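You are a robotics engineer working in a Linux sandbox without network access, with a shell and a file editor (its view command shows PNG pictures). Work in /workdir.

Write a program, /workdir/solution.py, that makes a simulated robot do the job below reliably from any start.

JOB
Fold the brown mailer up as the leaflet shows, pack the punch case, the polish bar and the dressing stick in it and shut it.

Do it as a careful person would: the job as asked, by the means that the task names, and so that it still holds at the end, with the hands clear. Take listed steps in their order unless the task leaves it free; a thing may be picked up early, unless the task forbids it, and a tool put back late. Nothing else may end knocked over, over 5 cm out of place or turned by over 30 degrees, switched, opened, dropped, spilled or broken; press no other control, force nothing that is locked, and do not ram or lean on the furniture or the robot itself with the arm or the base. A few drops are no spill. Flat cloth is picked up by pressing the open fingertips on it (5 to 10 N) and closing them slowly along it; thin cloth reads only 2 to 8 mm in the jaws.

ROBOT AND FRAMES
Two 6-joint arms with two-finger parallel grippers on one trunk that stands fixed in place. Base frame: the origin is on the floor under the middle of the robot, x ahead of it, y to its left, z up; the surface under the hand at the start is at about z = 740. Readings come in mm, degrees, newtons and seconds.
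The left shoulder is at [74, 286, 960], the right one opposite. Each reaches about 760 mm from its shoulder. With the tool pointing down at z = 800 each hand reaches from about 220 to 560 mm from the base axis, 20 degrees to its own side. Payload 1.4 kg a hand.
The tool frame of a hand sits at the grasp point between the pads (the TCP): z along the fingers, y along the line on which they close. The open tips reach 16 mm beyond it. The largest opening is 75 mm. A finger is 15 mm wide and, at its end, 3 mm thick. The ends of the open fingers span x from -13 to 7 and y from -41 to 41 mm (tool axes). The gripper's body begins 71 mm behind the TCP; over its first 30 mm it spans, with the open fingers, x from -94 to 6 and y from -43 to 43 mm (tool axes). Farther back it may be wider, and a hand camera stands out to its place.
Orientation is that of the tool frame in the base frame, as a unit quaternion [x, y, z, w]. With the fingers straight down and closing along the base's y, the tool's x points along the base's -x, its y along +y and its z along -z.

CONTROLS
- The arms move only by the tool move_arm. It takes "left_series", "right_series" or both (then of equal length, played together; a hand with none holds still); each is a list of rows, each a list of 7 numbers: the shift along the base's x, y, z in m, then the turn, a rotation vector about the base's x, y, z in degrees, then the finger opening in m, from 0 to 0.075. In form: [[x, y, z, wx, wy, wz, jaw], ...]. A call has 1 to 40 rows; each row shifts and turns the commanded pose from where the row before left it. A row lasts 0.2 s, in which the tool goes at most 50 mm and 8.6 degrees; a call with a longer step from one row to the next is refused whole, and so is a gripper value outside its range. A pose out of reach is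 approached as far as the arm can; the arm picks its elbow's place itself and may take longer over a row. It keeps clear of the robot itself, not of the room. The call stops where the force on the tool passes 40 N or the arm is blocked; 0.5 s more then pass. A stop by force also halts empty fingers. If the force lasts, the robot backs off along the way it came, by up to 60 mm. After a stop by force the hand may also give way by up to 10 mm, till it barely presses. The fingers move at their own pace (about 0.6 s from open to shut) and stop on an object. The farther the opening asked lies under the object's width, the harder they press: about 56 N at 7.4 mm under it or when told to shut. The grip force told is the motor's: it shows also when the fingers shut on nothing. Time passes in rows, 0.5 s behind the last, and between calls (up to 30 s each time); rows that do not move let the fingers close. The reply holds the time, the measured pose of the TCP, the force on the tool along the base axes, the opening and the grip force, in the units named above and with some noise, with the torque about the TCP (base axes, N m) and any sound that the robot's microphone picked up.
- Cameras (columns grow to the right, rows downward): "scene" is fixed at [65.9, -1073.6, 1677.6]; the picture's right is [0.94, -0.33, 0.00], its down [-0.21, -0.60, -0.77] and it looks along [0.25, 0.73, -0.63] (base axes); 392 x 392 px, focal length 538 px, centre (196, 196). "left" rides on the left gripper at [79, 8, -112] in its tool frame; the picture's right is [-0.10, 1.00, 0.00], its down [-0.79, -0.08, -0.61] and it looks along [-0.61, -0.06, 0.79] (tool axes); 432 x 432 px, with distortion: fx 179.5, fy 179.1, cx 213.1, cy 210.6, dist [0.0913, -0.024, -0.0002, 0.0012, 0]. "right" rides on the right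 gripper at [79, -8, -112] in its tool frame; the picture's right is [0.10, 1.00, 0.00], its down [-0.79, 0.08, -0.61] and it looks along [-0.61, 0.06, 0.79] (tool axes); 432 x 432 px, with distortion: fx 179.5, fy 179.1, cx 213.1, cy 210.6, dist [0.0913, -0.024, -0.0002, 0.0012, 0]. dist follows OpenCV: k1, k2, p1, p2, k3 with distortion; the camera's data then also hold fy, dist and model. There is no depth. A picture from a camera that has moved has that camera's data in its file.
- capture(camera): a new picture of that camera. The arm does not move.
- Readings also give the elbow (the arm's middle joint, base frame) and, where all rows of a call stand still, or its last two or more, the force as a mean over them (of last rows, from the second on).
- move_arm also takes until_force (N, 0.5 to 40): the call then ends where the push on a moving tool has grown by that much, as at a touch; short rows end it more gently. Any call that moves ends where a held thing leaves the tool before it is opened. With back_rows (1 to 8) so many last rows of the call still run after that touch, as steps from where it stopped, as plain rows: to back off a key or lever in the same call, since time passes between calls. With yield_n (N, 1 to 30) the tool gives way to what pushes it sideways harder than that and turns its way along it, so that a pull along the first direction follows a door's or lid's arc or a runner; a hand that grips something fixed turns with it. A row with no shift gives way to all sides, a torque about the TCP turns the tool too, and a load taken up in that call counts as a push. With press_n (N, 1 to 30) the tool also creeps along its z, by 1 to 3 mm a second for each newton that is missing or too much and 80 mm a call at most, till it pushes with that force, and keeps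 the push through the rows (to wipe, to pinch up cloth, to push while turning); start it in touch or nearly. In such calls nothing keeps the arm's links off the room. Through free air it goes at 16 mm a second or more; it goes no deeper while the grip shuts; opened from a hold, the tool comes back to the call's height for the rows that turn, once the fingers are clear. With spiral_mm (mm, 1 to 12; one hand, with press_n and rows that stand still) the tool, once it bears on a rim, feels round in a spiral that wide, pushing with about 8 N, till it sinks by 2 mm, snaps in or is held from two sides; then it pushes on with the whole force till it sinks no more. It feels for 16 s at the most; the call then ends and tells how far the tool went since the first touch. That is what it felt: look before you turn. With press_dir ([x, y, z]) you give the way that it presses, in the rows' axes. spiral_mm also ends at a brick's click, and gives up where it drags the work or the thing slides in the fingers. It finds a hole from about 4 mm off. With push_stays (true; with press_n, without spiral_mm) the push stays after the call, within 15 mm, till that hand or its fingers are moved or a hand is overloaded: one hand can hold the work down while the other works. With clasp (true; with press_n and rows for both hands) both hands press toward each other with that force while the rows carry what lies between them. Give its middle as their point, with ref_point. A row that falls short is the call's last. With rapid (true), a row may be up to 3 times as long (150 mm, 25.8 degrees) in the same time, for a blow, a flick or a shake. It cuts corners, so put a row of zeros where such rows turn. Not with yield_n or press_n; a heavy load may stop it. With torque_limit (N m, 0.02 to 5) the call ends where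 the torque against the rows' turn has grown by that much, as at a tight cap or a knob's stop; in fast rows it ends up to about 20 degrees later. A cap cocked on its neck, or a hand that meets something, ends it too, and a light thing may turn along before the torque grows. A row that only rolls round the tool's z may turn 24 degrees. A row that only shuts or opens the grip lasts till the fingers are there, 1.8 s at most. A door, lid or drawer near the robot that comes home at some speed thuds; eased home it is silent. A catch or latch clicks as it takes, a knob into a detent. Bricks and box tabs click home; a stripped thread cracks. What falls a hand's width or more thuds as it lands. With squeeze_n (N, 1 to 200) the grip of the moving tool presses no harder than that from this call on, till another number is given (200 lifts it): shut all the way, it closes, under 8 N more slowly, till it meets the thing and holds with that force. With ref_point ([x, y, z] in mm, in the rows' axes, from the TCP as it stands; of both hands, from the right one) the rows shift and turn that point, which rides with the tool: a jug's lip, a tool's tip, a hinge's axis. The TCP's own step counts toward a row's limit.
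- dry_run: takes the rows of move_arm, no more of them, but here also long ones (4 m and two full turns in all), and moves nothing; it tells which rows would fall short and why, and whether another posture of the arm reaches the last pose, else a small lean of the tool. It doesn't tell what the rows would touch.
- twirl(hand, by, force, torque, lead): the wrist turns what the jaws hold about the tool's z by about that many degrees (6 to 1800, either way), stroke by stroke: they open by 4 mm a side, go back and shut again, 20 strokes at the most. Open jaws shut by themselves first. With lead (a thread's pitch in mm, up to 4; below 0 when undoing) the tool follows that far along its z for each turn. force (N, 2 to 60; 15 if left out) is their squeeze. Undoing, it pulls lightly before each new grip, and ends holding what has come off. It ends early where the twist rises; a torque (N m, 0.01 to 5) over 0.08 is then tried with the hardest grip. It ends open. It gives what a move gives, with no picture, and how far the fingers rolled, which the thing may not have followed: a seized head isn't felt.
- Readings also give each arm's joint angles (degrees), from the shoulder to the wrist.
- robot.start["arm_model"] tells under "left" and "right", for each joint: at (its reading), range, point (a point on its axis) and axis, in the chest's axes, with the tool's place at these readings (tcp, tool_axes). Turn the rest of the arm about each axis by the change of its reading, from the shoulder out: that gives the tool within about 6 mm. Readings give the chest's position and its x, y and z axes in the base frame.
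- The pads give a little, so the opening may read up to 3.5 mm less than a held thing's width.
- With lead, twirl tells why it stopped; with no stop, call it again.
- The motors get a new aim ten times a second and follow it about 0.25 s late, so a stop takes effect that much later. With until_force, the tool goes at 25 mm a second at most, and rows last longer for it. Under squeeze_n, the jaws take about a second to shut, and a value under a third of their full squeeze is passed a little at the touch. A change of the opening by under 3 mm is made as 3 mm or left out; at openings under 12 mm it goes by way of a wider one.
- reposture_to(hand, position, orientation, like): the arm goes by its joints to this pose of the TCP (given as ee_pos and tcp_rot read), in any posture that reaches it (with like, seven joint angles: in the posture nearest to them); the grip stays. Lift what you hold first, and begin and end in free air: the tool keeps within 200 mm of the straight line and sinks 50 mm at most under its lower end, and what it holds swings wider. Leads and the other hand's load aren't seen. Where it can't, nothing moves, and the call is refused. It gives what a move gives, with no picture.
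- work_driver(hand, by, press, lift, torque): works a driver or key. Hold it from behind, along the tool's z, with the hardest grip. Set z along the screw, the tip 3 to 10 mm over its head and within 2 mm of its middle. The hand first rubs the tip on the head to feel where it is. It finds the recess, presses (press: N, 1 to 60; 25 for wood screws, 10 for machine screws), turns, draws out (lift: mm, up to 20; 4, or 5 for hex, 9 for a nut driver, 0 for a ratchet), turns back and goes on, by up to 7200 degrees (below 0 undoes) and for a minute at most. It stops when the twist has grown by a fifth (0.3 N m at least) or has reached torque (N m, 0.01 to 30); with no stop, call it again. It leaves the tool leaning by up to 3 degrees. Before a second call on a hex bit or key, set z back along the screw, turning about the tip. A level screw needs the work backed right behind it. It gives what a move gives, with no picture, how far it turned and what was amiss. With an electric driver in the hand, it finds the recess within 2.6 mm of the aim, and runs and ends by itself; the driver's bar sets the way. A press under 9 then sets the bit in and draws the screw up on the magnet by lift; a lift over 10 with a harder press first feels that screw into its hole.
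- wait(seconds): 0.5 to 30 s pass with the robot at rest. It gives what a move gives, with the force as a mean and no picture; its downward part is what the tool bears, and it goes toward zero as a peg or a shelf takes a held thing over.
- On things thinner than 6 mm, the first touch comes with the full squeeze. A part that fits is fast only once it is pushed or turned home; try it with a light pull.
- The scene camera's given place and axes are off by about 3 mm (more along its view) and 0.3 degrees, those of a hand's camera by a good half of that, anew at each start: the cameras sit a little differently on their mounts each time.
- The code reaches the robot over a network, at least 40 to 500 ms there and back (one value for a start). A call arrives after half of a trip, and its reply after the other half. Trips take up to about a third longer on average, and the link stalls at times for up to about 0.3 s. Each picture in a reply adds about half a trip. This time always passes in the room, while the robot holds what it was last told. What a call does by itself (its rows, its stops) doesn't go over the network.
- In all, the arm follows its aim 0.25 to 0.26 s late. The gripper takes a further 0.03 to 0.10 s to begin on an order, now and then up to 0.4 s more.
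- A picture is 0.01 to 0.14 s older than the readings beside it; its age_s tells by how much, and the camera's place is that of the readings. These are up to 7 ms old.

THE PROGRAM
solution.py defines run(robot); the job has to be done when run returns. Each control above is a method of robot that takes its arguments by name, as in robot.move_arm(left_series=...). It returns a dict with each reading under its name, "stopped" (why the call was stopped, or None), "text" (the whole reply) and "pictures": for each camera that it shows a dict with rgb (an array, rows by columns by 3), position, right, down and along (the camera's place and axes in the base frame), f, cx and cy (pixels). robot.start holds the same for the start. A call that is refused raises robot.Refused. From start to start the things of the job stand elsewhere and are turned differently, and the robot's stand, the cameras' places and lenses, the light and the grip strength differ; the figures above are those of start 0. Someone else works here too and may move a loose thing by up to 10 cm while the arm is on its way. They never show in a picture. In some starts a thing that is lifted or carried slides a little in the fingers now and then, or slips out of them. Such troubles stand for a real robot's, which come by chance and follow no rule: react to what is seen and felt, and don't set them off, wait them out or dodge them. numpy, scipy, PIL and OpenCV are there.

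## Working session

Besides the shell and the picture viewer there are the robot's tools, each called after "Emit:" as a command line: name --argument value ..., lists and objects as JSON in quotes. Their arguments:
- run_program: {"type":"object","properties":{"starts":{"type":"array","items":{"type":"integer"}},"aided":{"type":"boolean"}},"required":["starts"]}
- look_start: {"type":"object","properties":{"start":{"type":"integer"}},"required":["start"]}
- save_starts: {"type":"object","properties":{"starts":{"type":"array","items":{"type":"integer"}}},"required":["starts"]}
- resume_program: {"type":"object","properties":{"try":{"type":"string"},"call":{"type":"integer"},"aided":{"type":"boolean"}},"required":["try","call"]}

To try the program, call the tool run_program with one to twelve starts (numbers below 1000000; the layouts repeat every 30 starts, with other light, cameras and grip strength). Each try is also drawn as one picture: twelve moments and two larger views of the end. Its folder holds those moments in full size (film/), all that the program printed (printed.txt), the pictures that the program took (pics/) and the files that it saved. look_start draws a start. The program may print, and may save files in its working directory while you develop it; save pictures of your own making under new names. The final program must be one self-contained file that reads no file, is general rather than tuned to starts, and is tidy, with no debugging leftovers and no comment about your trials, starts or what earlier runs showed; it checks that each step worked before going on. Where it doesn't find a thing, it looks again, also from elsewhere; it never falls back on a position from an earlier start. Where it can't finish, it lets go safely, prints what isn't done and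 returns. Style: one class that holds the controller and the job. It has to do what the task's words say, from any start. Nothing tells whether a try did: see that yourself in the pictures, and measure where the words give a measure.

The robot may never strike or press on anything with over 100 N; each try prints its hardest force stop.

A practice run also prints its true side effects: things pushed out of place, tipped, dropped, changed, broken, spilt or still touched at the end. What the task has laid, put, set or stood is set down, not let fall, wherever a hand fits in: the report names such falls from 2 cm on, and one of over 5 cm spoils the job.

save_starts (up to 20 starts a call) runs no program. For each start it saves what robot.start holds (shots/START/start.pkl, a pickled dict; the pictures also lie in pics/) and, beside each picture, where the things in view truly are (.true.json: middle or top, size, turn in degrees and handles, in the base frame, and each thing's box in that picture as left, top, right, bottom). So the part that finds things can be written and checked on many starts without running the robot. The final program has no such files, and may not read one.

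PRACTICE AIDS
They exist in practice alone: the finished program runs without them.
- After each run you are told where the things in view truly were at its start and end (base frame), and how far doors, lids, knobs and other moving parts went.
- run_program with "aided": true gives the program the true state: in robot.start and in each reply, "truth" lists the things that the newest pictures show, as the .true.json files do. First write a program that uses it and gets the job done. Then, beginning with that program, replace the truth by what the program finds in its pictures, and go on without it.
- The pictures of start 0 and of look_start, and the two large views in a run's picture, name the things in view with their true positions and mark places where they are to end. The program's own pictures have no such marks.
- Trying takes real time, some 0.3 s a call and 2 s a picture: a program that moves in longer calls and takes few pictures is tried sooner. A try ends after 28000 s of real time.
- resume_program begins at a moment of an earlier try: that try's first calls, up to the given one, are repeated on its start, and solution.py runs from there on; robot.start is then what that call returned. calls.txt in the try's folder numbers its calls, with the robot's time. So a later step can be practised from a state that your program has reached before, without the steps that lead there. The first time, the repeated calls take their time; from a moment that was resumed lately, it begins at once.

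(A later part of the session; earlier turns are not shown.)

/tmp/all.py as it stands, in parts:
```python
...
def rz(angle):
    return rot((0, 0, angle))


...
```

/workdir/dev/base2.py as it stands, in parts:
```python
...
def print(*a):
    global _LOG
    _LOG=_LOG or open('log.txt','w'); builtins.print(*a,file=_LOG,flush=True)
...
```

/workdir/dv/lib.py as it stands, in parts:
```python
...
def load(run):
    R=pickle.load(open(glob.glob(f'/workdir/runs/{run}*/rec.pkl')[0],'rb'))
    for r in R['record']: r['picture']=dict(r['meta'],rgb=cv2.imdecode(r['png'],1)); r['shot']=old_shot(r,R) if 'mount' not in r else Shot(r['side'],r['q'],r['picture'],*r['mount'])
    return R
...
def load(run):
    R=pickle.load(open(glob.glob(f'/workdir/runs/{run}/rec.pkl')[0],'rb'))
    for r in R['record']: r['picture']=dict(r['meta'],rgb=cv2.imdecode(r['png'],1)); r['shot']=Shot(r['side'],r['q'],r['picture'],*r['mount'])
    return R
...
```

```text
truly, parts that move: brown mailer right front ear turns from 90 (shut) to 0 (open) degrees: -0 at the start, -22.6 to 166.2 on the way, 89.5 at the end; brown mailer front wall turns from 90 (shut) to 0 (open) degrees: -0 at the start, -0 to 147.7 on the way, 89.3 at the end; brown mailer right wall top turns from 90 (shut) to 0 (open) degrees: 0 at the start, -1.2 to 91.1 on the way, 89.4 at the end; brown mailer right inner wall turns from 90 (shut) to 0 (open) degrees: 0 at the start, 0 to 109.9 on the way, 90 at the end; brown mailer right outer wall turns from 90 (shut) to 0 (open) degrees: -0 at the start, -0.1 to 90.3 on the way, 89.6 at the end; brown mailer left front ear turns from 90 (shut) to 0 (open) degrees: -0 at the start, -22.6 to 163 on the way, 89.5 at the end; brown mailer left outer wall turns from 90 (shut) to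 0 (open) degrees: -0 at the start, -0.1 to 90.3 on the way, 89.6 at the end; brown mailer left wall top turns from 90 (shut) to 0 (open) degrees: 0 at the start, -1.5 to 90.3 on the way, 89.5 at the end

start 88: the program ran to its end; ended at 1399 s after 685 calls; force stops 0; side effects: none; picture: runs/128_start88/film.png
truly, at the start (base frame, mm): brown mailer middle [327.0, -48.0, 741.0], turned -98.0 degrees; punch case middle [501.0, 198.0, 748.0], turned -141.0 degrees; brown mailer inside top [331.0, -49.0, 743.0], turned -98.0 degrees; polish bar middle [474.0, -317.0, 748.0], turned 92.0 degrees; dressing stick middle [374.0, -473.0, 748.0], turned -26.0 degrees; brown mailer left front ear middle [250.0, 85.0, 741.0], turned to -0.0 degrees (shut 90.0, open 0.0); scrap tray middle [395.0, -620.0, 755.0], turned -88.0 degrees; brown mailer left outer wall middle [345.0, 86.0, 741.0], turned to -0.0 degrees (shut 90.0, open 0.0); brown mailer front wall middle [233.0, -36.0, 741.0], turned to -0.0 degrees (shut 90.0, open 0.0); brown mailer left wall top middle [350.0, 125.0, 741.0], turned to 0.0 degrees (shut 90.0, open 0.0); brown mailer left inner wall middle [355.0, 164.0, 741.0], turned to 0.0 degrees (shut 90.0, open 0.0); brown mailer left back ear middle [437.0, 60.0, 741.0], turned to 0.0 degrees (shut 90.0, open 0.0); new grindstone middle [415.0, -810.0, 821.0], turned -90.0 degrees; brown mailer back wall middle [422.0, -61.0, 741.0], turned to -0.0 degrees (shut 90.0, open 0.0); brown mailer right front ear middle [218.0, -156.0, 741.0], turned to -0.0 degrees (shut 90.0, open 0.0); brown mailer right outer wall middle [310.0, -182.0, 741.0], turned to -0.0 degrees (shut 90.0, open 0.0)
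truly, at the end (base frame, mm): brown mailer left wall top middle [390.0, 98.0, 815.0], turned to 90.3 degrees (shut 90.0, open 0.0); brown mailer right wall top middle [389.0, -93.0, 815.0], turned to 89.6 degrees (shut 90.0, open 0.0); brown mailer left outer wall middle [390.0, 101.0, 778.0], turned to 89.6 degrees (shut 90.0, open 0.0); brown mailer left lid wing middle [392.0, 90.0, 785.0], turned to 89.7 degrees (shut 90.0, open 0.0); brown mailer right outer wall middle [389.0, -96.0, 778.0], turned to 89.6 degrees (shut 90.0, open 0.0); brown mailer right lid wing middle [391.0, -84.0, 785.0], turned to 90.2 degrees (shut 90.0, open 0.0); brown mailer left inner wall middle [390.0, 94.0, 779.0], turned to 89.2 degrees (shut 90.0, open 0.0); brown mailer right inner wall middle [389.0, -89.0, 779.0], turned to 89.8 degrees (shut 90.0, open 0.0); brown mailer lid middle [390.0, 3.0, 812.0], turned to 91.2 degrees (shut 90.0, open 0.0); brown mailer front wall middle [330.0, 3.0, 778.0], turned to 89.3 degrees (shut 90.0, open 0.0); brown mailer tuck flap middle [333.0, 3.0, 777.0], turned to 88.4 degrees (shut 90.0, open 0.0); brown mailer back wall middle [448.0, 2.0, 778.0], turned to 91.0 degrees (shut 90.0, open 0.0); leaflet middle [778.0, -57.0, 873.0], turned -89.0 degrees
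truly, parts that move: brown mailer left front ear turns from 90 (shut) to 0 (open) degrees: -0 at the start, -20.7 to 164.1 on the way, 89.5 at the end; brown mailer left outer wall turns from 90 (shut) to 0 (open) degrees: -0 at the start, -0.1 to 90 on the way, 89.6 at the end; brown mailer front wall turns from 90 (shut) to 0 (open) degrees: -0 at the start, -0 to 146.9 on the way, 89.3 at the end; brown mailer left wall top turns from 90 (shut) to 0 (open) degrees: 0 at the start, -1.5 to 91.1 on the way, 90.3 at the end; brown mailer left inner wall turns from 90 (shut) to 0 (open) degrees: 0 at the start, 0 to 107.3 on the way, 89.2 at the end; brown mailer left back ear turns from 90 (shut) to 0 (open) degrees: 0 at the start, -35.9 to 165.4 on the way, 89.5 at the end; brown mailer back wall turns from 90 (shut) to 0 (open) degrees: -0 at the start, -0 to 148.6 on the way, 91 at the end; brown mailer right front ear turns from 90 (shut) to 0 (open) degrees: -0 at the start, -20.7 to 164.7 on the way, 89.5 at the end

start 89: the program ran to its end; ended at 1214 s after 617 calls; force stops 0; side effects: none; picture: runs/128_start89/film.png
truly, at the start (base frame, mm): brown mailer middle [402.0, 20.0, 741.0], turned -101.0 degrees; punch case middle [317.0, 350.0, 748.0], turned -123.0 degrees; brown mailer inside top [405.0, 19.0, 743.0], turned -101.0 degrees; polish bar middle [510.0, -376.0, 748.0], turned -18.0 degrees; dressing stick middle [513.0, -214.0, 748.0], turned -108.0 degrees; brown mailer front wall middle [308.0, 38.0, 741.0], turned to -0.0 degrees (shut 90.0, open 0.0); brown mailer right front ear middle [286.0, -81.0, 741.0], turned to -0.0 degrees (shut 90.0, open 0.0); brown mailer right inner wall middle [360.0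, -190.0, 741.0], turned to 0.0 degrees (shut 90.0, open 0.0); brown mailer right wall top middle [368.0, -152.0, 741.0], turned to 0.0 degrees (shut 90.0, open 0.0); brown mailer right outer wall middle [376.0, -112.0, 741.0], turned to -0.0 degrees (shut 90.0, open 0.0); brown mailer left front ear middle [332.0, 157.0, 741.0], turned to -0.0 degrees (shut 90.0, open 0.0); brown mailer right back ear middle [471.0, -117.0, 741.0], turned to 0.0 degrees (shut 90.0, open 0.0); brown mailer left outer wall middle [427.0, 153.0, 741.0], turned to -0.0 degrees (shut 90.0, open 0.0); brown mailer left wall top middle [435.0, 192.0, 741.0], turned to 0.0 degrees (shut 90.0, open 0.0); brown mailer left inner wall middle [443.0, 230.0, 741.0], turned to 0.0 degrees (shut 90.0, open 0.0); brown mailer back wall middle [495.0, 2.0, 741.0], turned to -0.0 degrees (shut 90.0, open 0.0)
truly, at the end (base frame, mm): brown mailer left wall top middle [373.0, 90.0, 815.0], turned to 89.4 degrees (shut 90.0, open 0.0); brown mailer right wall top middle [382.0, -100.0, 815.0], turned to 89.0 degrees (shut 90.0, open 0.0); brown mailer left outer wall middle [373.0, 94.0, 778.0], turned to 89.6 degrees (shut 90.0, open 0.0); brown mailer left lid wing middle [375.0, 82.0, 785.0], turned to 89.7 degrees (shut 90.0, open 0.0); brown mailer right outer wall middle [382.0, -103.0, 778.0], turned to 89.6 degrees (shut 90.0, open 0.0); brown mailer left inner wall middle [374.0, 87.0, 779.0], turned to 90.0 degrees (shut 90.0, open 0.0); brown mailer right lid wing middle [383.0, -90.0, 785.0], turned to 92.5 degrees (shut 90.0, open 0.0); brown mailer right inner wall middle [382.0, -96.0, 779.0], turned to 90.5 degrees (shut 90.0, open 0.0); brown mailer lid middle [378.0, -5.0, 812.0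], turned to 91.3 degrees (shut 90.0, open 0.0); brown mailer front wall middle [318.0, -7.0, 778.0], turned to 89.3 degrees (shut 90.0, open 0.0); brown mailer tuck flap middle [321.0, -7.0, 777.0], turned to 88.4 degrees (shut 90.0, open 0.0); brown mailer back wall middle [436.0, -2.0, 778.0], turned to 91.0 degrees (shut 90.0, open 0.0); scrap tray middle [445.0, -520.0, 755.0], turned -88.0 degrees
truly, parts that move: brown mailer front wall turns from 90 (shut) to 0 (open) degrees: -0 at the start, -0 to 147.9 on the way, 89.3 at the end; brown mailer right front ear turns from 90 (shut) to 0 (open) degrees: -0 at the start, -23.1 to 167.8 on the way, 89.5 at the end; brown mailer right inner wall turns from 90 (shut) to 0 (open) degrees: 0 at the start, 0 to 112 on the way, 90.5 at the end; brown mailer right wall top turns from 90 (shut) to 0 (open) degrees: 0 at the start, -1.5 to 90.6 on the way, 89 at the end; brown mailer right outer wall turns from 90 (shut) to 0 (open) degrees: -0 at the start, -0.1 to 90.3 on the way, 89.6 at the end; brown mailer left front ear turns from 90 (shut) to 0 (open) degrees: -0 at the start, -23.1 to 165.5 on the way, 89.5 at the end; brown mailer right back ear turns from 90 (shut) to 0 (open) degrees: 0 at the start, -35.6 to 163.6 on the way, 89.5 at the end; brown mailer left outer wall turns from 90 (shut) to 0 (open) degrees: -0 at the start, -0.1 to 90.3 on the way, 89.6 at the end

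start 91: the program ran to its end; ended at 1319 s after 673 calls; force stops 0; side effects: none; picture: runs/128_start91/film.png
truly, at the start (base frame, mm): brown mailer middle [345.0, 160.0, 741.0], turned -102.0 degrees; punch case middle [586.0, 430.0, 748.0], turned 37.0 degrees; brown mailer inside top [349.0, 159.0, 743.0], turned -102.0 degrees; polish bar middle [291.0, -225.0, 748.0], turned 131.0 degrees; dressing stick middle [383.0, -233.0, 748.0], turned 87.0 degrees; brown mailer right inner wall middle [303.0, -50.0, 741.0], turned to 0.0 degrees (shut 90.0, open 0.0); brown mailer right wall top middle [311.0, -12.0, 741.0], turned to 0.0 degrees (shut 90.0, open 0.0); brown mailer left outer wall middle [372.0, 292.0, 741.0], turned to -0.0 degrees (shut 90.0, open 0.0); brown mailer front wall middle [252.0, 179.0, 741.0], turned to -0.0 degrees (shut 90.0, open 0.0); brown mailer left front ear middle [277.0, 297.0, 741.0], turned to -0.0 degrees (shut 90.0, open 0.0); brown mailer right outer wall middle [318.0, 27.0, 741.0], turned to -0.0 degrees (shut 90.0, open 0.0); brown mailer right front ear middle [229.0, 60.0, 741.0], turned to -0.0 degrees (shut 90.0, open 0.0); brown mailer left wall top middle [380.0, 331.0, 741.0], turned to 0.0 degrees (shut 90.0, open 0.0); brown mailer back wall middle [439.0, 141.0, 741.0], turned to -0.0 degrees (shut 90.0, open 0.0); brown mailer left back ear middle [462.0, 260.0, 741.0], turned to 0.0 degrees (shut 90.0, open 0.0); brown mailer left inner wall middle [388.0, 369.0, 741.0], turned to 0.0 degrees (shut 90.0, open 0.0)
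truly, at the end (base frame, mm): brown mailer left wall top middle [387.0, 94.0, 815.0], turned to 89.7 degrees (shut 90.0, open 0.0); brown mailer right wall top middle [384.0, -96.0, 815.0], turned to 90.1 degrees (shut 90.0, open 0.0); brown mailer left outer wall middle [387.0, 98.0, 778.0], turned to 89.6 degrees (shut 90.0, open 0.0); brown mailer left lid wing middle [388.0, 86.0, 785.0], turned to 89.3 degrees (shut 90.0, open 0.0); brown mailer left inner wall middle [387.0, 91.0, 779.0], turned to 89.8 degrees (shut 90.0, open 0.0); brown mailer right outer wall middle [384.0, -99.0, 778.0], turned to 89.6 degrees (shut 90.0, open 0.0); brown mailer right lid wing middle [386.0, -87.0, 785.0], turned to 91.6 degrees (shut 90.0, open 0.0); brown mailer right inner wall middle [384.0, -92.0, 779.0], turned to 89.3 degrees (shut 90.0, open 0.0); brown mailer lid middle [386.0, -1.0, 812.0], turned to 91.3 degrees (shut 90.0, open 0.0); brown mailer front wall middle [326.0, 0.0, 778.0], turned to 89.3 degrees (shut 90.0, open 0.0); brown mailer tuck flap middle [329.0, 0.0, 777.0], turned to 88.4 degrees (shut 90.0, open 0.0); brown mailer back wall middle [444.0, -2.0, 778.0], turned to 91.0 degrees (shut 90.0, open 0.0); scrap tray middle [395.0, -420.0, 755.0], turned -88.0 degrees; new grindstone middle [415.0, -610.0, 821.0], turned -90.0 degrees; steel flange middle [415.0, -610.0, 804.0], turned -90.0 degrees
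truly, parts that move: brown mailer right inner wall turns from 90 (shut) to 0 (open) degrees: 0 at the start, -0.1 to 103 on the way, 89.3 at the end; brown mailer right wall top turns from 90 (shut) to 0 (open) degrees: 0 at the start, -1.4 to 91.5 on the way, 90.1 at the end; brown mailer left outer wall turns from 90 (shut) to 0 (open) degrees: -0 at the start, -0.1 to 90 on the way, 89.6 at the end; brown mailer front wall turns from 90 (shut) to 0 (open) degrees: -0 at the start, -0 to 147 on the way, 89.3 at the end; brown mailer left front ear turns from 90 (shut) to 0 (open) degrees: -0 at the start, -21 to 163.6 on the way, 89.5 at the end; brown mailer right outer wall turns from 90 (shut) to 0 (open) degrees: -0 at the start, -0.1 to 90.3 on the way, 89.6 at the end; brown mailer right front ear turns from 90 (shut) to 0 (open) degrees: -0 at the start, -21 to 163.3 on the way, 89.5 at the end; brown mailer left wall top turns from 90 (shut) to 0 (open) degrees: 0 at the start, -1.5 to 91.2 on the way, 89.7 at the end

start 92: the program ran to its end; ended at 1266 s after 645 calls; force stops 0; side effects: none; picture: runs/128_start92/film.png
truly, at the start (base frame, mm): brown mailer middle [352.0, -17.0, 741.0], turned -116.0 degrees; punch case middle [459.0, 291.0, 748.0], turned 7.0 degrees; brown mailer inside top [356.0, -19.0, 743.0], turned -116.0 degrees; polish bar middle [301.0, -379.0, 748.0], turned 70.0 degrees; dressing stick middle [567.0, -321.0, 748.0], turned -73.0 degrees; brown mailer front wall middle [266.0, 24.0, 741.0], turned to -0.0 degrees (shut 90.0, open 0.0); brown mailer left front ear middle [320.0, 133.0, 741.0], turned to -0.0 degrees (shut 90.0, open 0.0); brown mailer right front ear middle [214.0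, -86.0, 741.0], turned to -0.0 degrees (shut 90.0, open 0.0); brown mailer left outer wall middle [410.0, 105.0, 741.0], turned to -0.0 degrees (shut 90.0, open 0.0); brown mailer right inner wall middle [259.0, -210.0, 741.0], turned to 0.0 degrees (shut 90.0, open 0.0); brown mailer right wall top middle [276.0, -175.0, 741.0], turned to 0.0 degrees (shut 90.0, open 0.0); brown mailer right back ear middle [384.0, -167.0, 741.0], turned to 0.0 degrees (shut 90.0, open 0.0); brown mailer right outer wall middle [293.0, -139.0, 741.0], turned to -0.0 degrees (shut 90.0, open 0.0); brown mailer left wall top middle [428.0, 141.0, 741.0], turned to 0.0 degrees (shut 90.0, open 0.0); brown mailer back wall middle [438.0, -58.0, 741.0], turned to -0.0 degrees (shut 90.0, open 0.0); brown mailer right lid wing middle [473.0, -202.0, 741.0], turned to 0.0 degrees (shut 90.0, open 0.0)
truly, at the end (base frame, mm): brown mailer left wall top middle [380.0, 105.0, 815.0], turned to 89.3 degrees (shut 90.0, open 0.0); brown mailer right wall top middle [388.0, -86.0, 815.0], turned to 90.0 degrees (shut 90.0, open 0.0); brown mailer left outer wall middle [380.0, 108.0, 778.0], turned to 89.6 degrees (shut 90.0, open 0.0); brown mailer left lid wing middle [382.0, 97.0, 785.0], turned to 89.2 degrees (shut 90.0, open 0.0); brown mailer right outer wall middle [388.0, -89.0, 778.0], turned to 89.6 degrees (shut 90.0, open 0.0); brown mailer right lid wing middle [389.0, -77.0, 785.0], turned to 90.1 degrees (shut 90.0, open 0.0); brown mailer left inner wall middle [380.0, 101.0, 779.0], turned to 90.1 degrees (shut 90.0, open 0.0); brown mailer right inner wall middle [388.0, -82.0, 779.0], turned to 89.5 degrees (shut 90.0, open 0.0); brown mailer lid middle [384.0, 10.0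, 812.0], turned to 91.3 degrees (shut 90.0, open 0.0); brown mailer front wall middle [325.0, 7.0, 778.0], turned to 89.3 degrees (shut 90.0, open 0.0); brown mailer tuck flap middle [328.0, 7.0, 777.0], turned to 88.4 degrees (shut 90.0, open 0.0); brown mailer back wall middle [442.0, 12.0, 778.0], turned to 91.0 degrees (shut 90.0, open 0.0); scrap tray middle [395.0, -570.0, 755.0], turned -88.0 degrees; leaflet middle [790.0, -113.0, 873.0], turned -90.0 degrees
truly, parts that move: brown mailer front wall turns from 90 (shut) to 0 (open) degrees: -0 at the start, -0 to 147.4 on the way, 89.3 at the end; brown mailer left front ear turns from 90 (shut) to 0 (open) degrees: -0 at the start, -21.9 to 166.9 on the way, 89.5 at the end; brown mailer right front ear turns from 90 (shut) to 0 (open) degrees: -0 at the start, -21.9 to 165.8 on the way, 89.5 at the end; brown mailer left outer wall turns from 90 (shut) to 0 (open) degrees: -0 at the start, -0.1 to 90 on the way, 89.6 at the end; brown mailer right inner wall turns from 90 (shut) to 0 (open) degrees: 0 at the start, 0 to 110.2 on the way, 89.5 at the end; brown mailer right wall top turns from 90 (shut) to 0 (open) degrees: 0 at the start, -1.5 to 93 on the way, 90 at the end; brown mailer right back ear turns from 90 (shut) to 0 (open) degrees: 0 at the start, -35.7 to 169.6 on the way, 89.5 at the end; brown mailer right outer wall turns from 90 (shut) to 0 (open) degrees: -0 at the start, -0.1 to 90.3 on the way, 89.6 at the end

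start 93: the program ran to its end; ended at 1111 s after 599 calls; force stops 0; side effects: none; picture: runs/128_start93/film.png
truly, at the start (base frame, mm): brown mailer middle [311.0, -48.0, 741.0], turned -69.0 degrees; punch case middle [560.0, 315.0, 748.0], turned 93.0 degrees; brown mailer inside top [314.0, -47.0, 743.0], turned -69.0 degrees; polish bar middle [402.0, -346.0, 748.0], turned -174.0 degrees; dressing stick middle [614.0, -324.0, 748.0], turned 147.0 degrees; brown mailer left outer wall middle [262.0, 78.0, 741.0], turned to -0.0 degrees (shut 90.0, open 0.0); brown mailer left wall top middle [248.0, 115.0, 741.0], turned to 0.0 degrees (shut 90.0, open 0.0); brown mailer left front ear middle [179.0, 32.0, 741.0], turned to -0.0 degrees (shut 90.0, open 0.0); brown mailer left back ear middle [355.0, 99.0, 741.0], turned to 0.0 degrees (shut 90.0, open 0.0); brown mailer left inner wall middle [234.0, 152.0, 741.0], turned to 0.0 degrees (shut 90.0, open 0.0); brown mailer front wall middle [222.0, -82.0, 741.0], turned to -0.0 degrees (shut 90.0, open 0.0); brown mailer back wall middle [400.0, -14.0, 741.0], turned to -0.0 degrees (shut 90.0, open 0.0); brown mailer left lid wing middle [447.0, 126.0, 741.0], turned to 0.0 degrees (shut 90.0, open 0.0); scrap tray middle [395.0, -520.0, 755.0], turned -88.0 degrees; brown mailer lid middle [488.0, 20.0, 741.0], turned to -0.0 degrees (shut 90.0, open 0.0); brown mailer right outer wall middle [359.0, -174.0, 741.0], turned to -0.0 degrees (shut 90.0, open 0.0)
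truly, at the end (base frame, mm): brown mailer left wall top middle [389.0, 100.0, 815.0], turned to 89.3 degrees (shut 90.0, open 0.0); brown mailer right wall top middle [389.0, -90.0, 815.0], turned to 90.2 degrees (shut 90.0, open 0.0); brown mailer left outer wall middle [389.0, 103.0, 778.0], turned to 89.6 degrees (shut 90.0, open 0.0); brown mailer left lid wing middle [390.0, 91.0, 785.0], turned to 91.4 degrees (shut 90.0, open 0.0); brown mailer left inner wall middle [389.0, 96.0, 779.0], turned to 90.1 degrees (shut 90.0, open 0.0); brown mailer right outer wall middle [389.0, -94.0, 778.0], turned to 89.6 degrees (shut 90.0, open 0.0); brown mailer right lid wing middle [391.0, -82.0, 785.0], turned to 89.2 degrees (shut 90.0, open 0.0); brown mailer right inner wall middle [389.0, -86.0, 779.0], turned to 89.2 degrees (shut 90.0, open 0.0); brown mailer lid middle [389.0, 5.0, 812.0], turned to 91.3 degrees (shut 90.0, open 0.0); brown mailer front wall middle [330.0, 5.0, 778.0], turned to 89.3 degrees (shut 90.0, open 0.0); brown mailer tuck flap middle [333.0, 5.0, 777.0], turned to 88.4 degrees (shut 90.0, open 0.0); brown mailer back wall middle [447.0, 5.0, 778.0], turned to 91.0 degrees (shut 90.0, open 0.0); scrap tray middle [395.0, -520.0, 755.0], turned -88.0 degrees
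truly, parts that move: brown mailer left outer wall turns from 90 (shut) to 0 (open) degrees: -0 at the start, -0.1 to 90.3 on the way, 89.6 at the end; brown mailer left wall top turns from 90 (shut) to 0 (open) degrees: 0 at the start, -1.5 to 90.8 on the way, 89.3 at the end; brown mailer left front ear turns from 90 (shut) to 0 (open) degrees: -0 at the start, -20.9 to 164.4 on the way, 89.5 at the end; brown mailer left back ear turns from 90 (shut) to 0 (open) degrees: 0 at the start, -36.3 to 168 on the way, 89.5 at the end; brown mailer left inner wall turns from 90 (shut) to 0 (open) degrees: 0 at the start, 0 to 110.4 on the way, 90.1 at the end; brown mailer front wall turns from 90 (shut) to 0 (open) degrees: -0 at the start, -0 to 146.9 on the way, 89.3 at the end; brown mailer back wall turns from 90 (shut) to 0 (open) degrees: -0 at the start, -0.1 to 149.1 on the way, 91 at the end; brown mailer left lid wing turns from 90 (shut) to 0 (open) degrees: 0 at the start, -35.6 to 169.5 on the way, 91.4 at the end

start 94: the program ran to its end; ended at 1210 s after 612 calls; force stops 0; side effects: none; picture: runs/128_start94/film.png
truly, at the start (base frame, mm): brown mailer middle [308.0, -28.0, 741.0], turned -111.0 degrees; punch case middle [444.0, 386.0, 748.0], turned -177.0 degrees; brown mailer inside top [312.0, -29.0, 743.0], turned -111.0 degrees; polish bar middle [355.0, -327.0, 748.0], turned -23.0 degrees; dressing stick middle [588.0, -296.0, 748.0], turned -135.0 degrees; brown mailer right back ear middle [352.0, -175.0, 741.0], turned to 0.0 degrees (shut 90.0, open 0.0); brown mailer right lid wing middle [444.0, -202.0, 741.0], turned to 0.0 degrees (shut 90.0, open 0.0); brown mailer right outer wall middle [260.0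, -154.0, 741.0], turned to -0.0 degrees (shut 90.0, open 0.0); brown mailer back wall middle [397.0, -62.0, 741.0], turned to -0.0 degrees (shut 90.0, open 0.0); brown mailer right wall top middle [245.0, -191.0, 741.0], turned to 0.0 degrees (shut 90.0, open 0.0); brown mailer left front ear middle [263.0, 120.0, 741.0], turned to -0.0 degrees (shut 90.0, open 0.0); brown mailer front wall middle [219.0, 7.0, 741.0], turned to -0.0 degrees (shut 90.0, open 0.0); brown mailer left outer wall middle [356.0, 99.0, 741.0], turned to -0.0 degrees (shut 90.0, open 0.0); brown mailer right inner wall middle [231.0, -227.0, 741.0], turned to 0.0 degrees (shut 90.0, open 0.0); brown mailer lid middle [485.0, -95.0, 741.0], turned to -0.0 degrees (shut 90.0, open 0.0); brown mailer left wall top middle [370.0, 136.0, 741.0], turned to 0.0 degrees (shut 90.0, open 0.0)
truly, at the end (base frame, mm): brown mailer left wall top middle [390.0, 96.0, 815.0], turned to 89.8 degrees (shut 90.0, open 0.0); brown mailer right wall top middle [383.0, -94.0, 815.0], turned to 89.0 degrees (shut 90.0, open 0.0); brown mailer left outer wall middle [390.0, 100.0, 778.0], turned to 89.6 degrees (shut 90.0, open 0.0); brown mailer left lid wing middle [391.0, 88.0, 785.0], turned to 89.6 degrees (shut 90.0, open 0.0); brown mailer right outer wall middle [383.0, -97.0, 778.0], turned to 89.6 degrees (shut 90.0, open 0.0); brown mailer left inner wall middle [389.0, 93.0, 779.0], turned to 89.7 degrees (shut 90.0, open 0.0); brown mailer right lid wing middle [385.0, -86.0, 785.0], turned to 89.9 degrees (shut 90.0, open 0.0); brown mailer right inner wall middle [383.0, -90.0, 779.0], turned to 90.5 degrees (shut 90.0, open 0.0); brown mailer lid middle [387.0, 1.0, 812.0], turned to 91.3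 degrees (shut 90.0, open 0.0); brown mailer front wall middle [327.0, 3.0, 778.0], turned to 89.3 degrees (shut 90.0, open 0.0); brown mailer tuck flap middle [330.0, 3.0, 777.0], turned to 88.4 degrees (shut 90.0, open 0.0); brown mailer back wall middle [445.0, -1.0, 778.0], turned to 91.0 degrees (shut 90.0, open 0.0); scrap tray middle [395.0, -470.0, 755.0], turned -88.0 degrees
truly, parts that move: brown mailer right back ear turns from 90 (shut) to 0 (open) degrees: 0 at the start, -36.4 to 166.7 on the way, 89.5 at the end; brown mailer right lid wing turns from 90 (shut) to 0 (open) degrees: 0 at the start, 0 to 169.7 on the way, 89.9 at the end; brown mailer right outer wall turns from 90 (shut) to 0 (open) degrees: -0 at the start, -0.2 to 90.3 on the way, 89.6 at the end; brown mailer back wall turns from 90 (shut) to 0 (open) degrees: -0 at the start, -0.1 to 148.1 on the way, 91 at the end; brown mailer right wall top turns from 90 (shut) to 0 (open) degrees: 0 at the start, -1.2 to 90.6 on the way, 89 at the end; brown mailer left front ear turns from 90 (shut) to 0 (open) degrees: -0 at the start, -19.6 to 166.1 on the way, 89.5 at the end; brown mailer front wall turns from 90 (shut) to 0 (open) degrees: -0 at the start, -0 to 146.4 on the way, 89.3 at the end; brown mailer left outer wall turns from 90 (shut) to 0 (open) degrees: -0 at the start, -0.6 to 90.3 on the way, 89.6 at the end

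start 95: the program ran to its end; ended at 1378 s after 641 calls; force stops 0; side effects: none; picture: runs/128_start95/film.png
truly, at the start (base frame, mm): brown mailer middle [363.0, -21.0, 741.0], turned -98.0 degrees; punch case middle [575.0, 272.0, 748.0], turned -129.0 degrees; brown mailer inside top [367.0, -21.0, 743.0], turned -98.0 degrees; polish bar middle [536.0, -316.0, 748.0], turned 85.0 degrees; dressing stick middle [380.0, -357.0, 748.0], turned 177.0 degrees; brown mailer right inner wall middle [333.0, -233.0, 741.0], turned to 0.0 degrees (shut 90.0, open 0.0); brown mailer right wall top middle [338.0, -194.0, 741.0], turned to 0.0 degrees (shut 90.0, open 0.0); brown mailer right outer wall middle [344.0, -154.0, 741.0], turned to -0.0 degrees (shut 90.0, open 0.0); brown mailer right back ear middle [439.0, -154.0, 741.0], turned to 0.0 degrees (shut 90.0, open 0.0); brown mailer right front ear middle [253.0, -127.0, 741.0], turned to -0.0 degrees (shut 90.0, open 0.0); brown mailer right lid wing middle [534.0, -161.0, 741.0], turned to 0.0 degrees (shut 90.0, open 0.0); brown mailer back wall middle [458.0, -34.0, 741.0], turned to -0.0 degrees (shut 90.0, open 0.0); brown mailer front wall middle [269.0, -7.0, 741.0], turned to -0.0 degrees (shut 90.0, open 0.0); scrap tray middle [445.0, -520.0, 755.0], turned -88.0 degrees; brown mailer left inner wall middle [394.0, 191.0, 741.0], turned to 0.0 degrees (shut 90.0, open 0.0); brown mailer lid middle [551.0, -48.0, 741.0], turned to -0.0 degrees (shut 90.0, open 0.0)
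truly, at the end (base frame, mm): brown mailer left wall top middle [389.0, 107.0, 815.0], turned to 90.2 degrees (shut 90.0, open 0.0); brown mailer right wall top middle [386.0, -83.0, 815.0], turned to 89.3 degrees (shut 90.0, open 0.0); brown mailer left outer wall middle [389.0, 111.0, 778.0], turned to 89.6 degrees (shut 90.0, open 0.0); brown mailer left lid wing middle [391.0, 99.0, 785.0], turned to 89.9 degrees (shut 90.0, open 0.0); brown mailer left inner wall middle [389.0, 103.0, 779.0], turned to 89.3 degrees (shut 90.0, open 0.0); brown mailer right outer wall middle [386.0, -87.0, 778.0], turned to 89.6 degrees (shut 90.0, open 0.0); brown mailer right lid wing middle [388.0, -75.0, 785.0], turned to 89.7 degrees (shut 90.0, open 0.0); brown mailer right inner wall middle [386.0, -79.0, 779.0], turned to 90.1 degrees (shut 90.0, open 0.0); brown mailer lid middle [388.0, 12.0, 812.0], turned to 91.3 degrees (shut 90.0, open 0.0); brown mailer front wall middle [328.0, 13.0, 778.0], turned to 89.3 degrees (shut 90.0, open 0.0); brown mailer tuck flap middle [331.0, 13.0, 777.0], turned to 88.4 degrees (shut 90.0, open 0.0); brown mailer back wall middle [446.0, 11.0, 778.0], turned to 91.0 degrees (shut 90.0, open 0.0); scrap tray middle [445.0, -520.0, 755.0], turned -88.0 degrees
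truly, parts that move: brown mailer right inner wall turns from 90 (shut) to 0 (open) degrees: 0 at the start, 0 to 110.1 on the way, 90.1 at the end; brown mailer right wall top turns from 90 (shut) to 0 (open) degrees: 0 at the start, -1.4 to 91.1 on the way, 89.3 at the end; brown mailer right outer wall turns from 90 (shut) to 0 (open) degrees: -0 at the start, -0.1 to 90.3 on the way, 89.6 at the end; brown mailer right back ear turns from 90 (shut) to 0 (open) degrees: 0 at the start, -36 to 163.8 on the way, 89.5 at the end; brown mailer right front ear turns from 90 (shut) to 0 (open) degrees: -0 at the start, -22.2 to 167.4 on the way, 89.5 at the end; brown mailer right lid wing turns from 90 (shut) to 0 (open) degrees: 0 at the start, -23.3 to 168.6 on the way, 89.7 at the end; brown mailer back wall turns from 90 (shut) to 0 (open) degrees: -0 at the start, -0.1 to 148.1 on the way, 91 at the end; brown mailer front wall turns from 90 (shut) to 0 (open) degrees: -0 at the start, -0 to 147.5 on the way, 89.3 at the end
```

```bash
cd /workdir && ./sm.sh 128 x | sed -E 's/\{[^}]*\}//g; s/@[0-9]+//g'; grep -h NUDGE runs/128*/log.txt | cut -c1-160; cat > v/end.py <<'E'
# end.py PREFIX: last true places of the packs in the mailer frame (aided runs)
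exec(open('/workdir/dv/lib.py').read())
for r in sorted(glob.glob(f'/workdir/runs/{sys.argv[1]}*')):
    R=pickle.load(open(r+'/rec.pkl','rb')); o=[]
    for rec in R['record']:
        p,a,P=rec['truth']
        if a['lid']<20 and p is not None: last=(p,P)
    p,P=last
    for n,t in P.items(): o.append(f"{n[:2]}{((t[:3]-[*p[:2],740])@rz(p[2])).round().astype(int)} y{(t[3]-p[2])%180:.0f} t{t[4]:.0f}")
    print(r[14:],*o)
E
python3 v/end.py 128
```

```text
128_start85 s:pu s:dr >CF CF RF >RB RB >EL EL ER CL CR SQ WR WL SR SL >p:pu p:pu p:po p:po p:po p:dr GL GR T LID None  
128_start86 s:po >CF >CF CF RF >RB RB >EL EL ER SB CL CR SQ WR WL SR SL p:pu p:po p:dr GL GR T LID None  
128_start87 s:pu s:dr s:po >CF CF RF >RB RB >EL EL ER SB CL CR SQ WR WL SR SL p:pu p:po p:dr GL GR T LID None  
128_start88 s:pu s:po s:pu >CF >CF CF RF >RB RB >EL EL ER s:pu CL CR SQ WR WL SR SL p:pu p:po p:dr GL GR T LID None  
128_start89 s:dr >CF CF RF >RB RB >EL EL SB ER CL CR SQ WR WL SR SL p:pu p:po p:dr GL GR T LID None  
128_start91 s:po s:pu s:dr >CF >CF CF RF >RB RB >EL EL ER CL SB CR SQ WR WL SR SL p:pu p:po p:dr GL GR T LID None  
128_start92 s:pu s:dr >CF CF RF >RB RB >EL EL ER SB CL CR SQ WR WL SR SL p:pu p:po p:po p:dr GL GR T LID None  
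128_start93 s:pu s:dr >CF CF RF >RB RB >EL EL ER CL CR SQ WR WL SR SL p:pu p:po p:dr GL GR T LID None  
128_start94 s:po s:dr >CF CF RF >RB RB >EL EL ER SB CL CR SQ WR WL SR SL p:pu p:po p:dr GL GR T LID None  
128_start95 s:pu s:pu >CF CF RF >RB RB >EL EL ER CL CR SQ WR WL SR SL p:pu p:po p:po p:dr GL GR T LID None  
128_start85 pu[ 8 -2 11] y90 t0 po[11  6 28] y89 t0 dr[11  4 45] y89 t0
128_start86 pu[13  0 11] y90 t0 po[10  1 28] y89 t0 dr[12  1 45] y90 t0
128_start87 pu[11 -3 11] y91 t0 po[10  2 28] y89 t0 dr[10  8 45] y90 t0
128_start88 pu[11 -2 11] y90 t0 po[11  1 28] y88 t0 dr[10  2 45] y90 t0
128_start89 pu[10  0 11] y89 t0 po[ 8  3 28] y91 t0 dr[ 9  2 45] y89 t0
128_start91 pu[13  0 11] y91 t0 po[12  6 28] y91 t0 dr[10  0 45] y90 t0
128_start92 pu[11 -4 11] y92 t0 po[10 -1 28] y89 t0 dr[11  1 45] y90 t0
128_start93 pu[11  1 11] y92 t0 po[ 9  2 28] y90 t0 dr[ 9  5 45] y91 t0
128_start94 pu[11 -6 11] y90 t0 po[ 9  2 28] y90 t0 dr[10  5 45] y90 t0
128_start95 pu[11 -4 11] y91 t0 po[11  4 28] y89 t0 dr[12  3 45] y89 t0
```

```bash
cd /workdir; python3 - <<'E'
import json
d=json.load(open('/workdir/shots/21/pics/000_right.true.json'))
print([k for k in d])
for t in d['things']:
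    if 'inside' in t['name'] or 'goal' in t['name'] or t['name'] in ('punch case','brown mailer','polish bar'): print(t)
print({k:v for k,v in d.items() if k!='things'})
E
ls v/*.png dev/*.png 2>/dev/null | head -30
```

```text
['time_s', 'things']
{'name': 'brown mailer', 'centre': [263.0, -93.0, 741.0], 'size': [196.0, 118.0, 3.0], 'yaw': -73.0, 'tilt': 0, 'foot_top_z': [740.0, 743.0], 'box': [251, 45, 407, 166]}
{'name': 'punch case', 'centre': [405.0, 252.0, 748.0], 'size': [125.0, 42.0, 17.0], 'yaw': -47.0, 'tilt': 0, 'foot_top_z': [740.0, 757.0], 'box': [408, 196, 438, 224]}
{'name': 'brown mailer inside', 'top': [267.0, -92.0, 743.0], 'size': [152.0, 91.0], 'yaw': -73.0}
{'name': 'polish bar', 'centre': [245.0, -363.0, 748.0], 'size': [110.0, 36.0, 17.0], 'yaw': 89.0, 'tilt': 0, 'foot_top_z': [740.0, 757.0], 'box': [89, 61, 181, 108]}
{'time_s': 0.0}
v/a.png
v/all0.png
v/all1.png
v/b.png
v/c.png
v/s0_left.png
v/s0_right.png
v/s0_scene.png
v/show.png
```

```bash
cd /workdir && for r in 85 92 95; do echo == $r; sed -n '/pack the polish/,/pack the dress/p' runs/128_start$r/log.txt | cut -c1-150 | grep -v look; done; cat runs/128*/printed.txt | sort | uniq -c
```

```text
== 85
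== 486 t=937 pack the polish bar
   pack polis [ 369.4 -382.   115.3] true [ 370. -390.  748.  115.    0.]
   pack hover polis True [0.6 0.1 0. ] [ 3.2  0.1 -0. ]
== 506 t=972 pack the polish bar
   pack polis [ 287.3 -429.1  115.3] true [ 288. -435.  748.  115.    0.]
   pack hover polis True [0.3 0.3 0.7] [ 2.7 -1.4  0.7]
   !! 519 ['heard: thud', 'stopped in row 17 (right hand): the held thing left the tool; the commanded pose is now the measured one']
== 532 t=1023 pack the polish bar
   pack polis [ 335.  -343.     9.3] true [ 336. -350.  748. -171.    0.]
   pack hover polis True [0.  0.4 0.7] [  2.5  -0.4 180.7]
== 558 t=1069 pack the dressing stick
DONE {'move the punch case aside': 1, 'move the dressing stick aside': 1, 'take the blank to where I crease the front wall': 1, 'crease the front wall
== 92
== 487 t=952 pack the polish bar
   pack polis [ 297.7 -385.8   69.3] true [ 301. -379.  748.   70.    0.]
   pack hover polis True [0.4 0.4 0.7] [-2.7 -0.4  0.2]
== 506 t=987 pack the polish bar
   pack polis [ 387.4 -383.    70.7] true [ 391. -374.  748.   72.    0.]
   pack hover polis True [0.6 1.6 1.3] [-2.8 -1.1  0.2]
== 533 t=1035 pack the dressing stick
DONE {'move the punch case aside': 1, 'move the dressing stick aside': 1, 'take the blank to where I crease the front wall': 1, 'crease the front wall
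== 95
== 477 t=1029 pack the polish bar
   pack polis [ 529.8 -317.    84. ] true [ 536. -316.  748.   85.    0.]
   pack hover polis True [ 0.3 -1.1  2. ] [ 0.4 -0.2  1.6]
   !! 486 ['stopped in row 6 (right hand): the held thing left the tool; the commanded pose is now the measured one']
== 497 t=1067 pack the polish bar
   pack polis [ 498.  -331.4   74.7] true [ 504. -330.  748.   75.    0.]
   pack hover polis True [ 0.7 -0.4  1.3] [ 1.2 -0.3  1.6]
== 524 t=1121 pack the dressing stick
DONE {'move the punch case aside': 2, 'take the blank to where I crease the front wall': 1, 'crease the front wall': 1, 'raise the front wall': 1, 'ta
```

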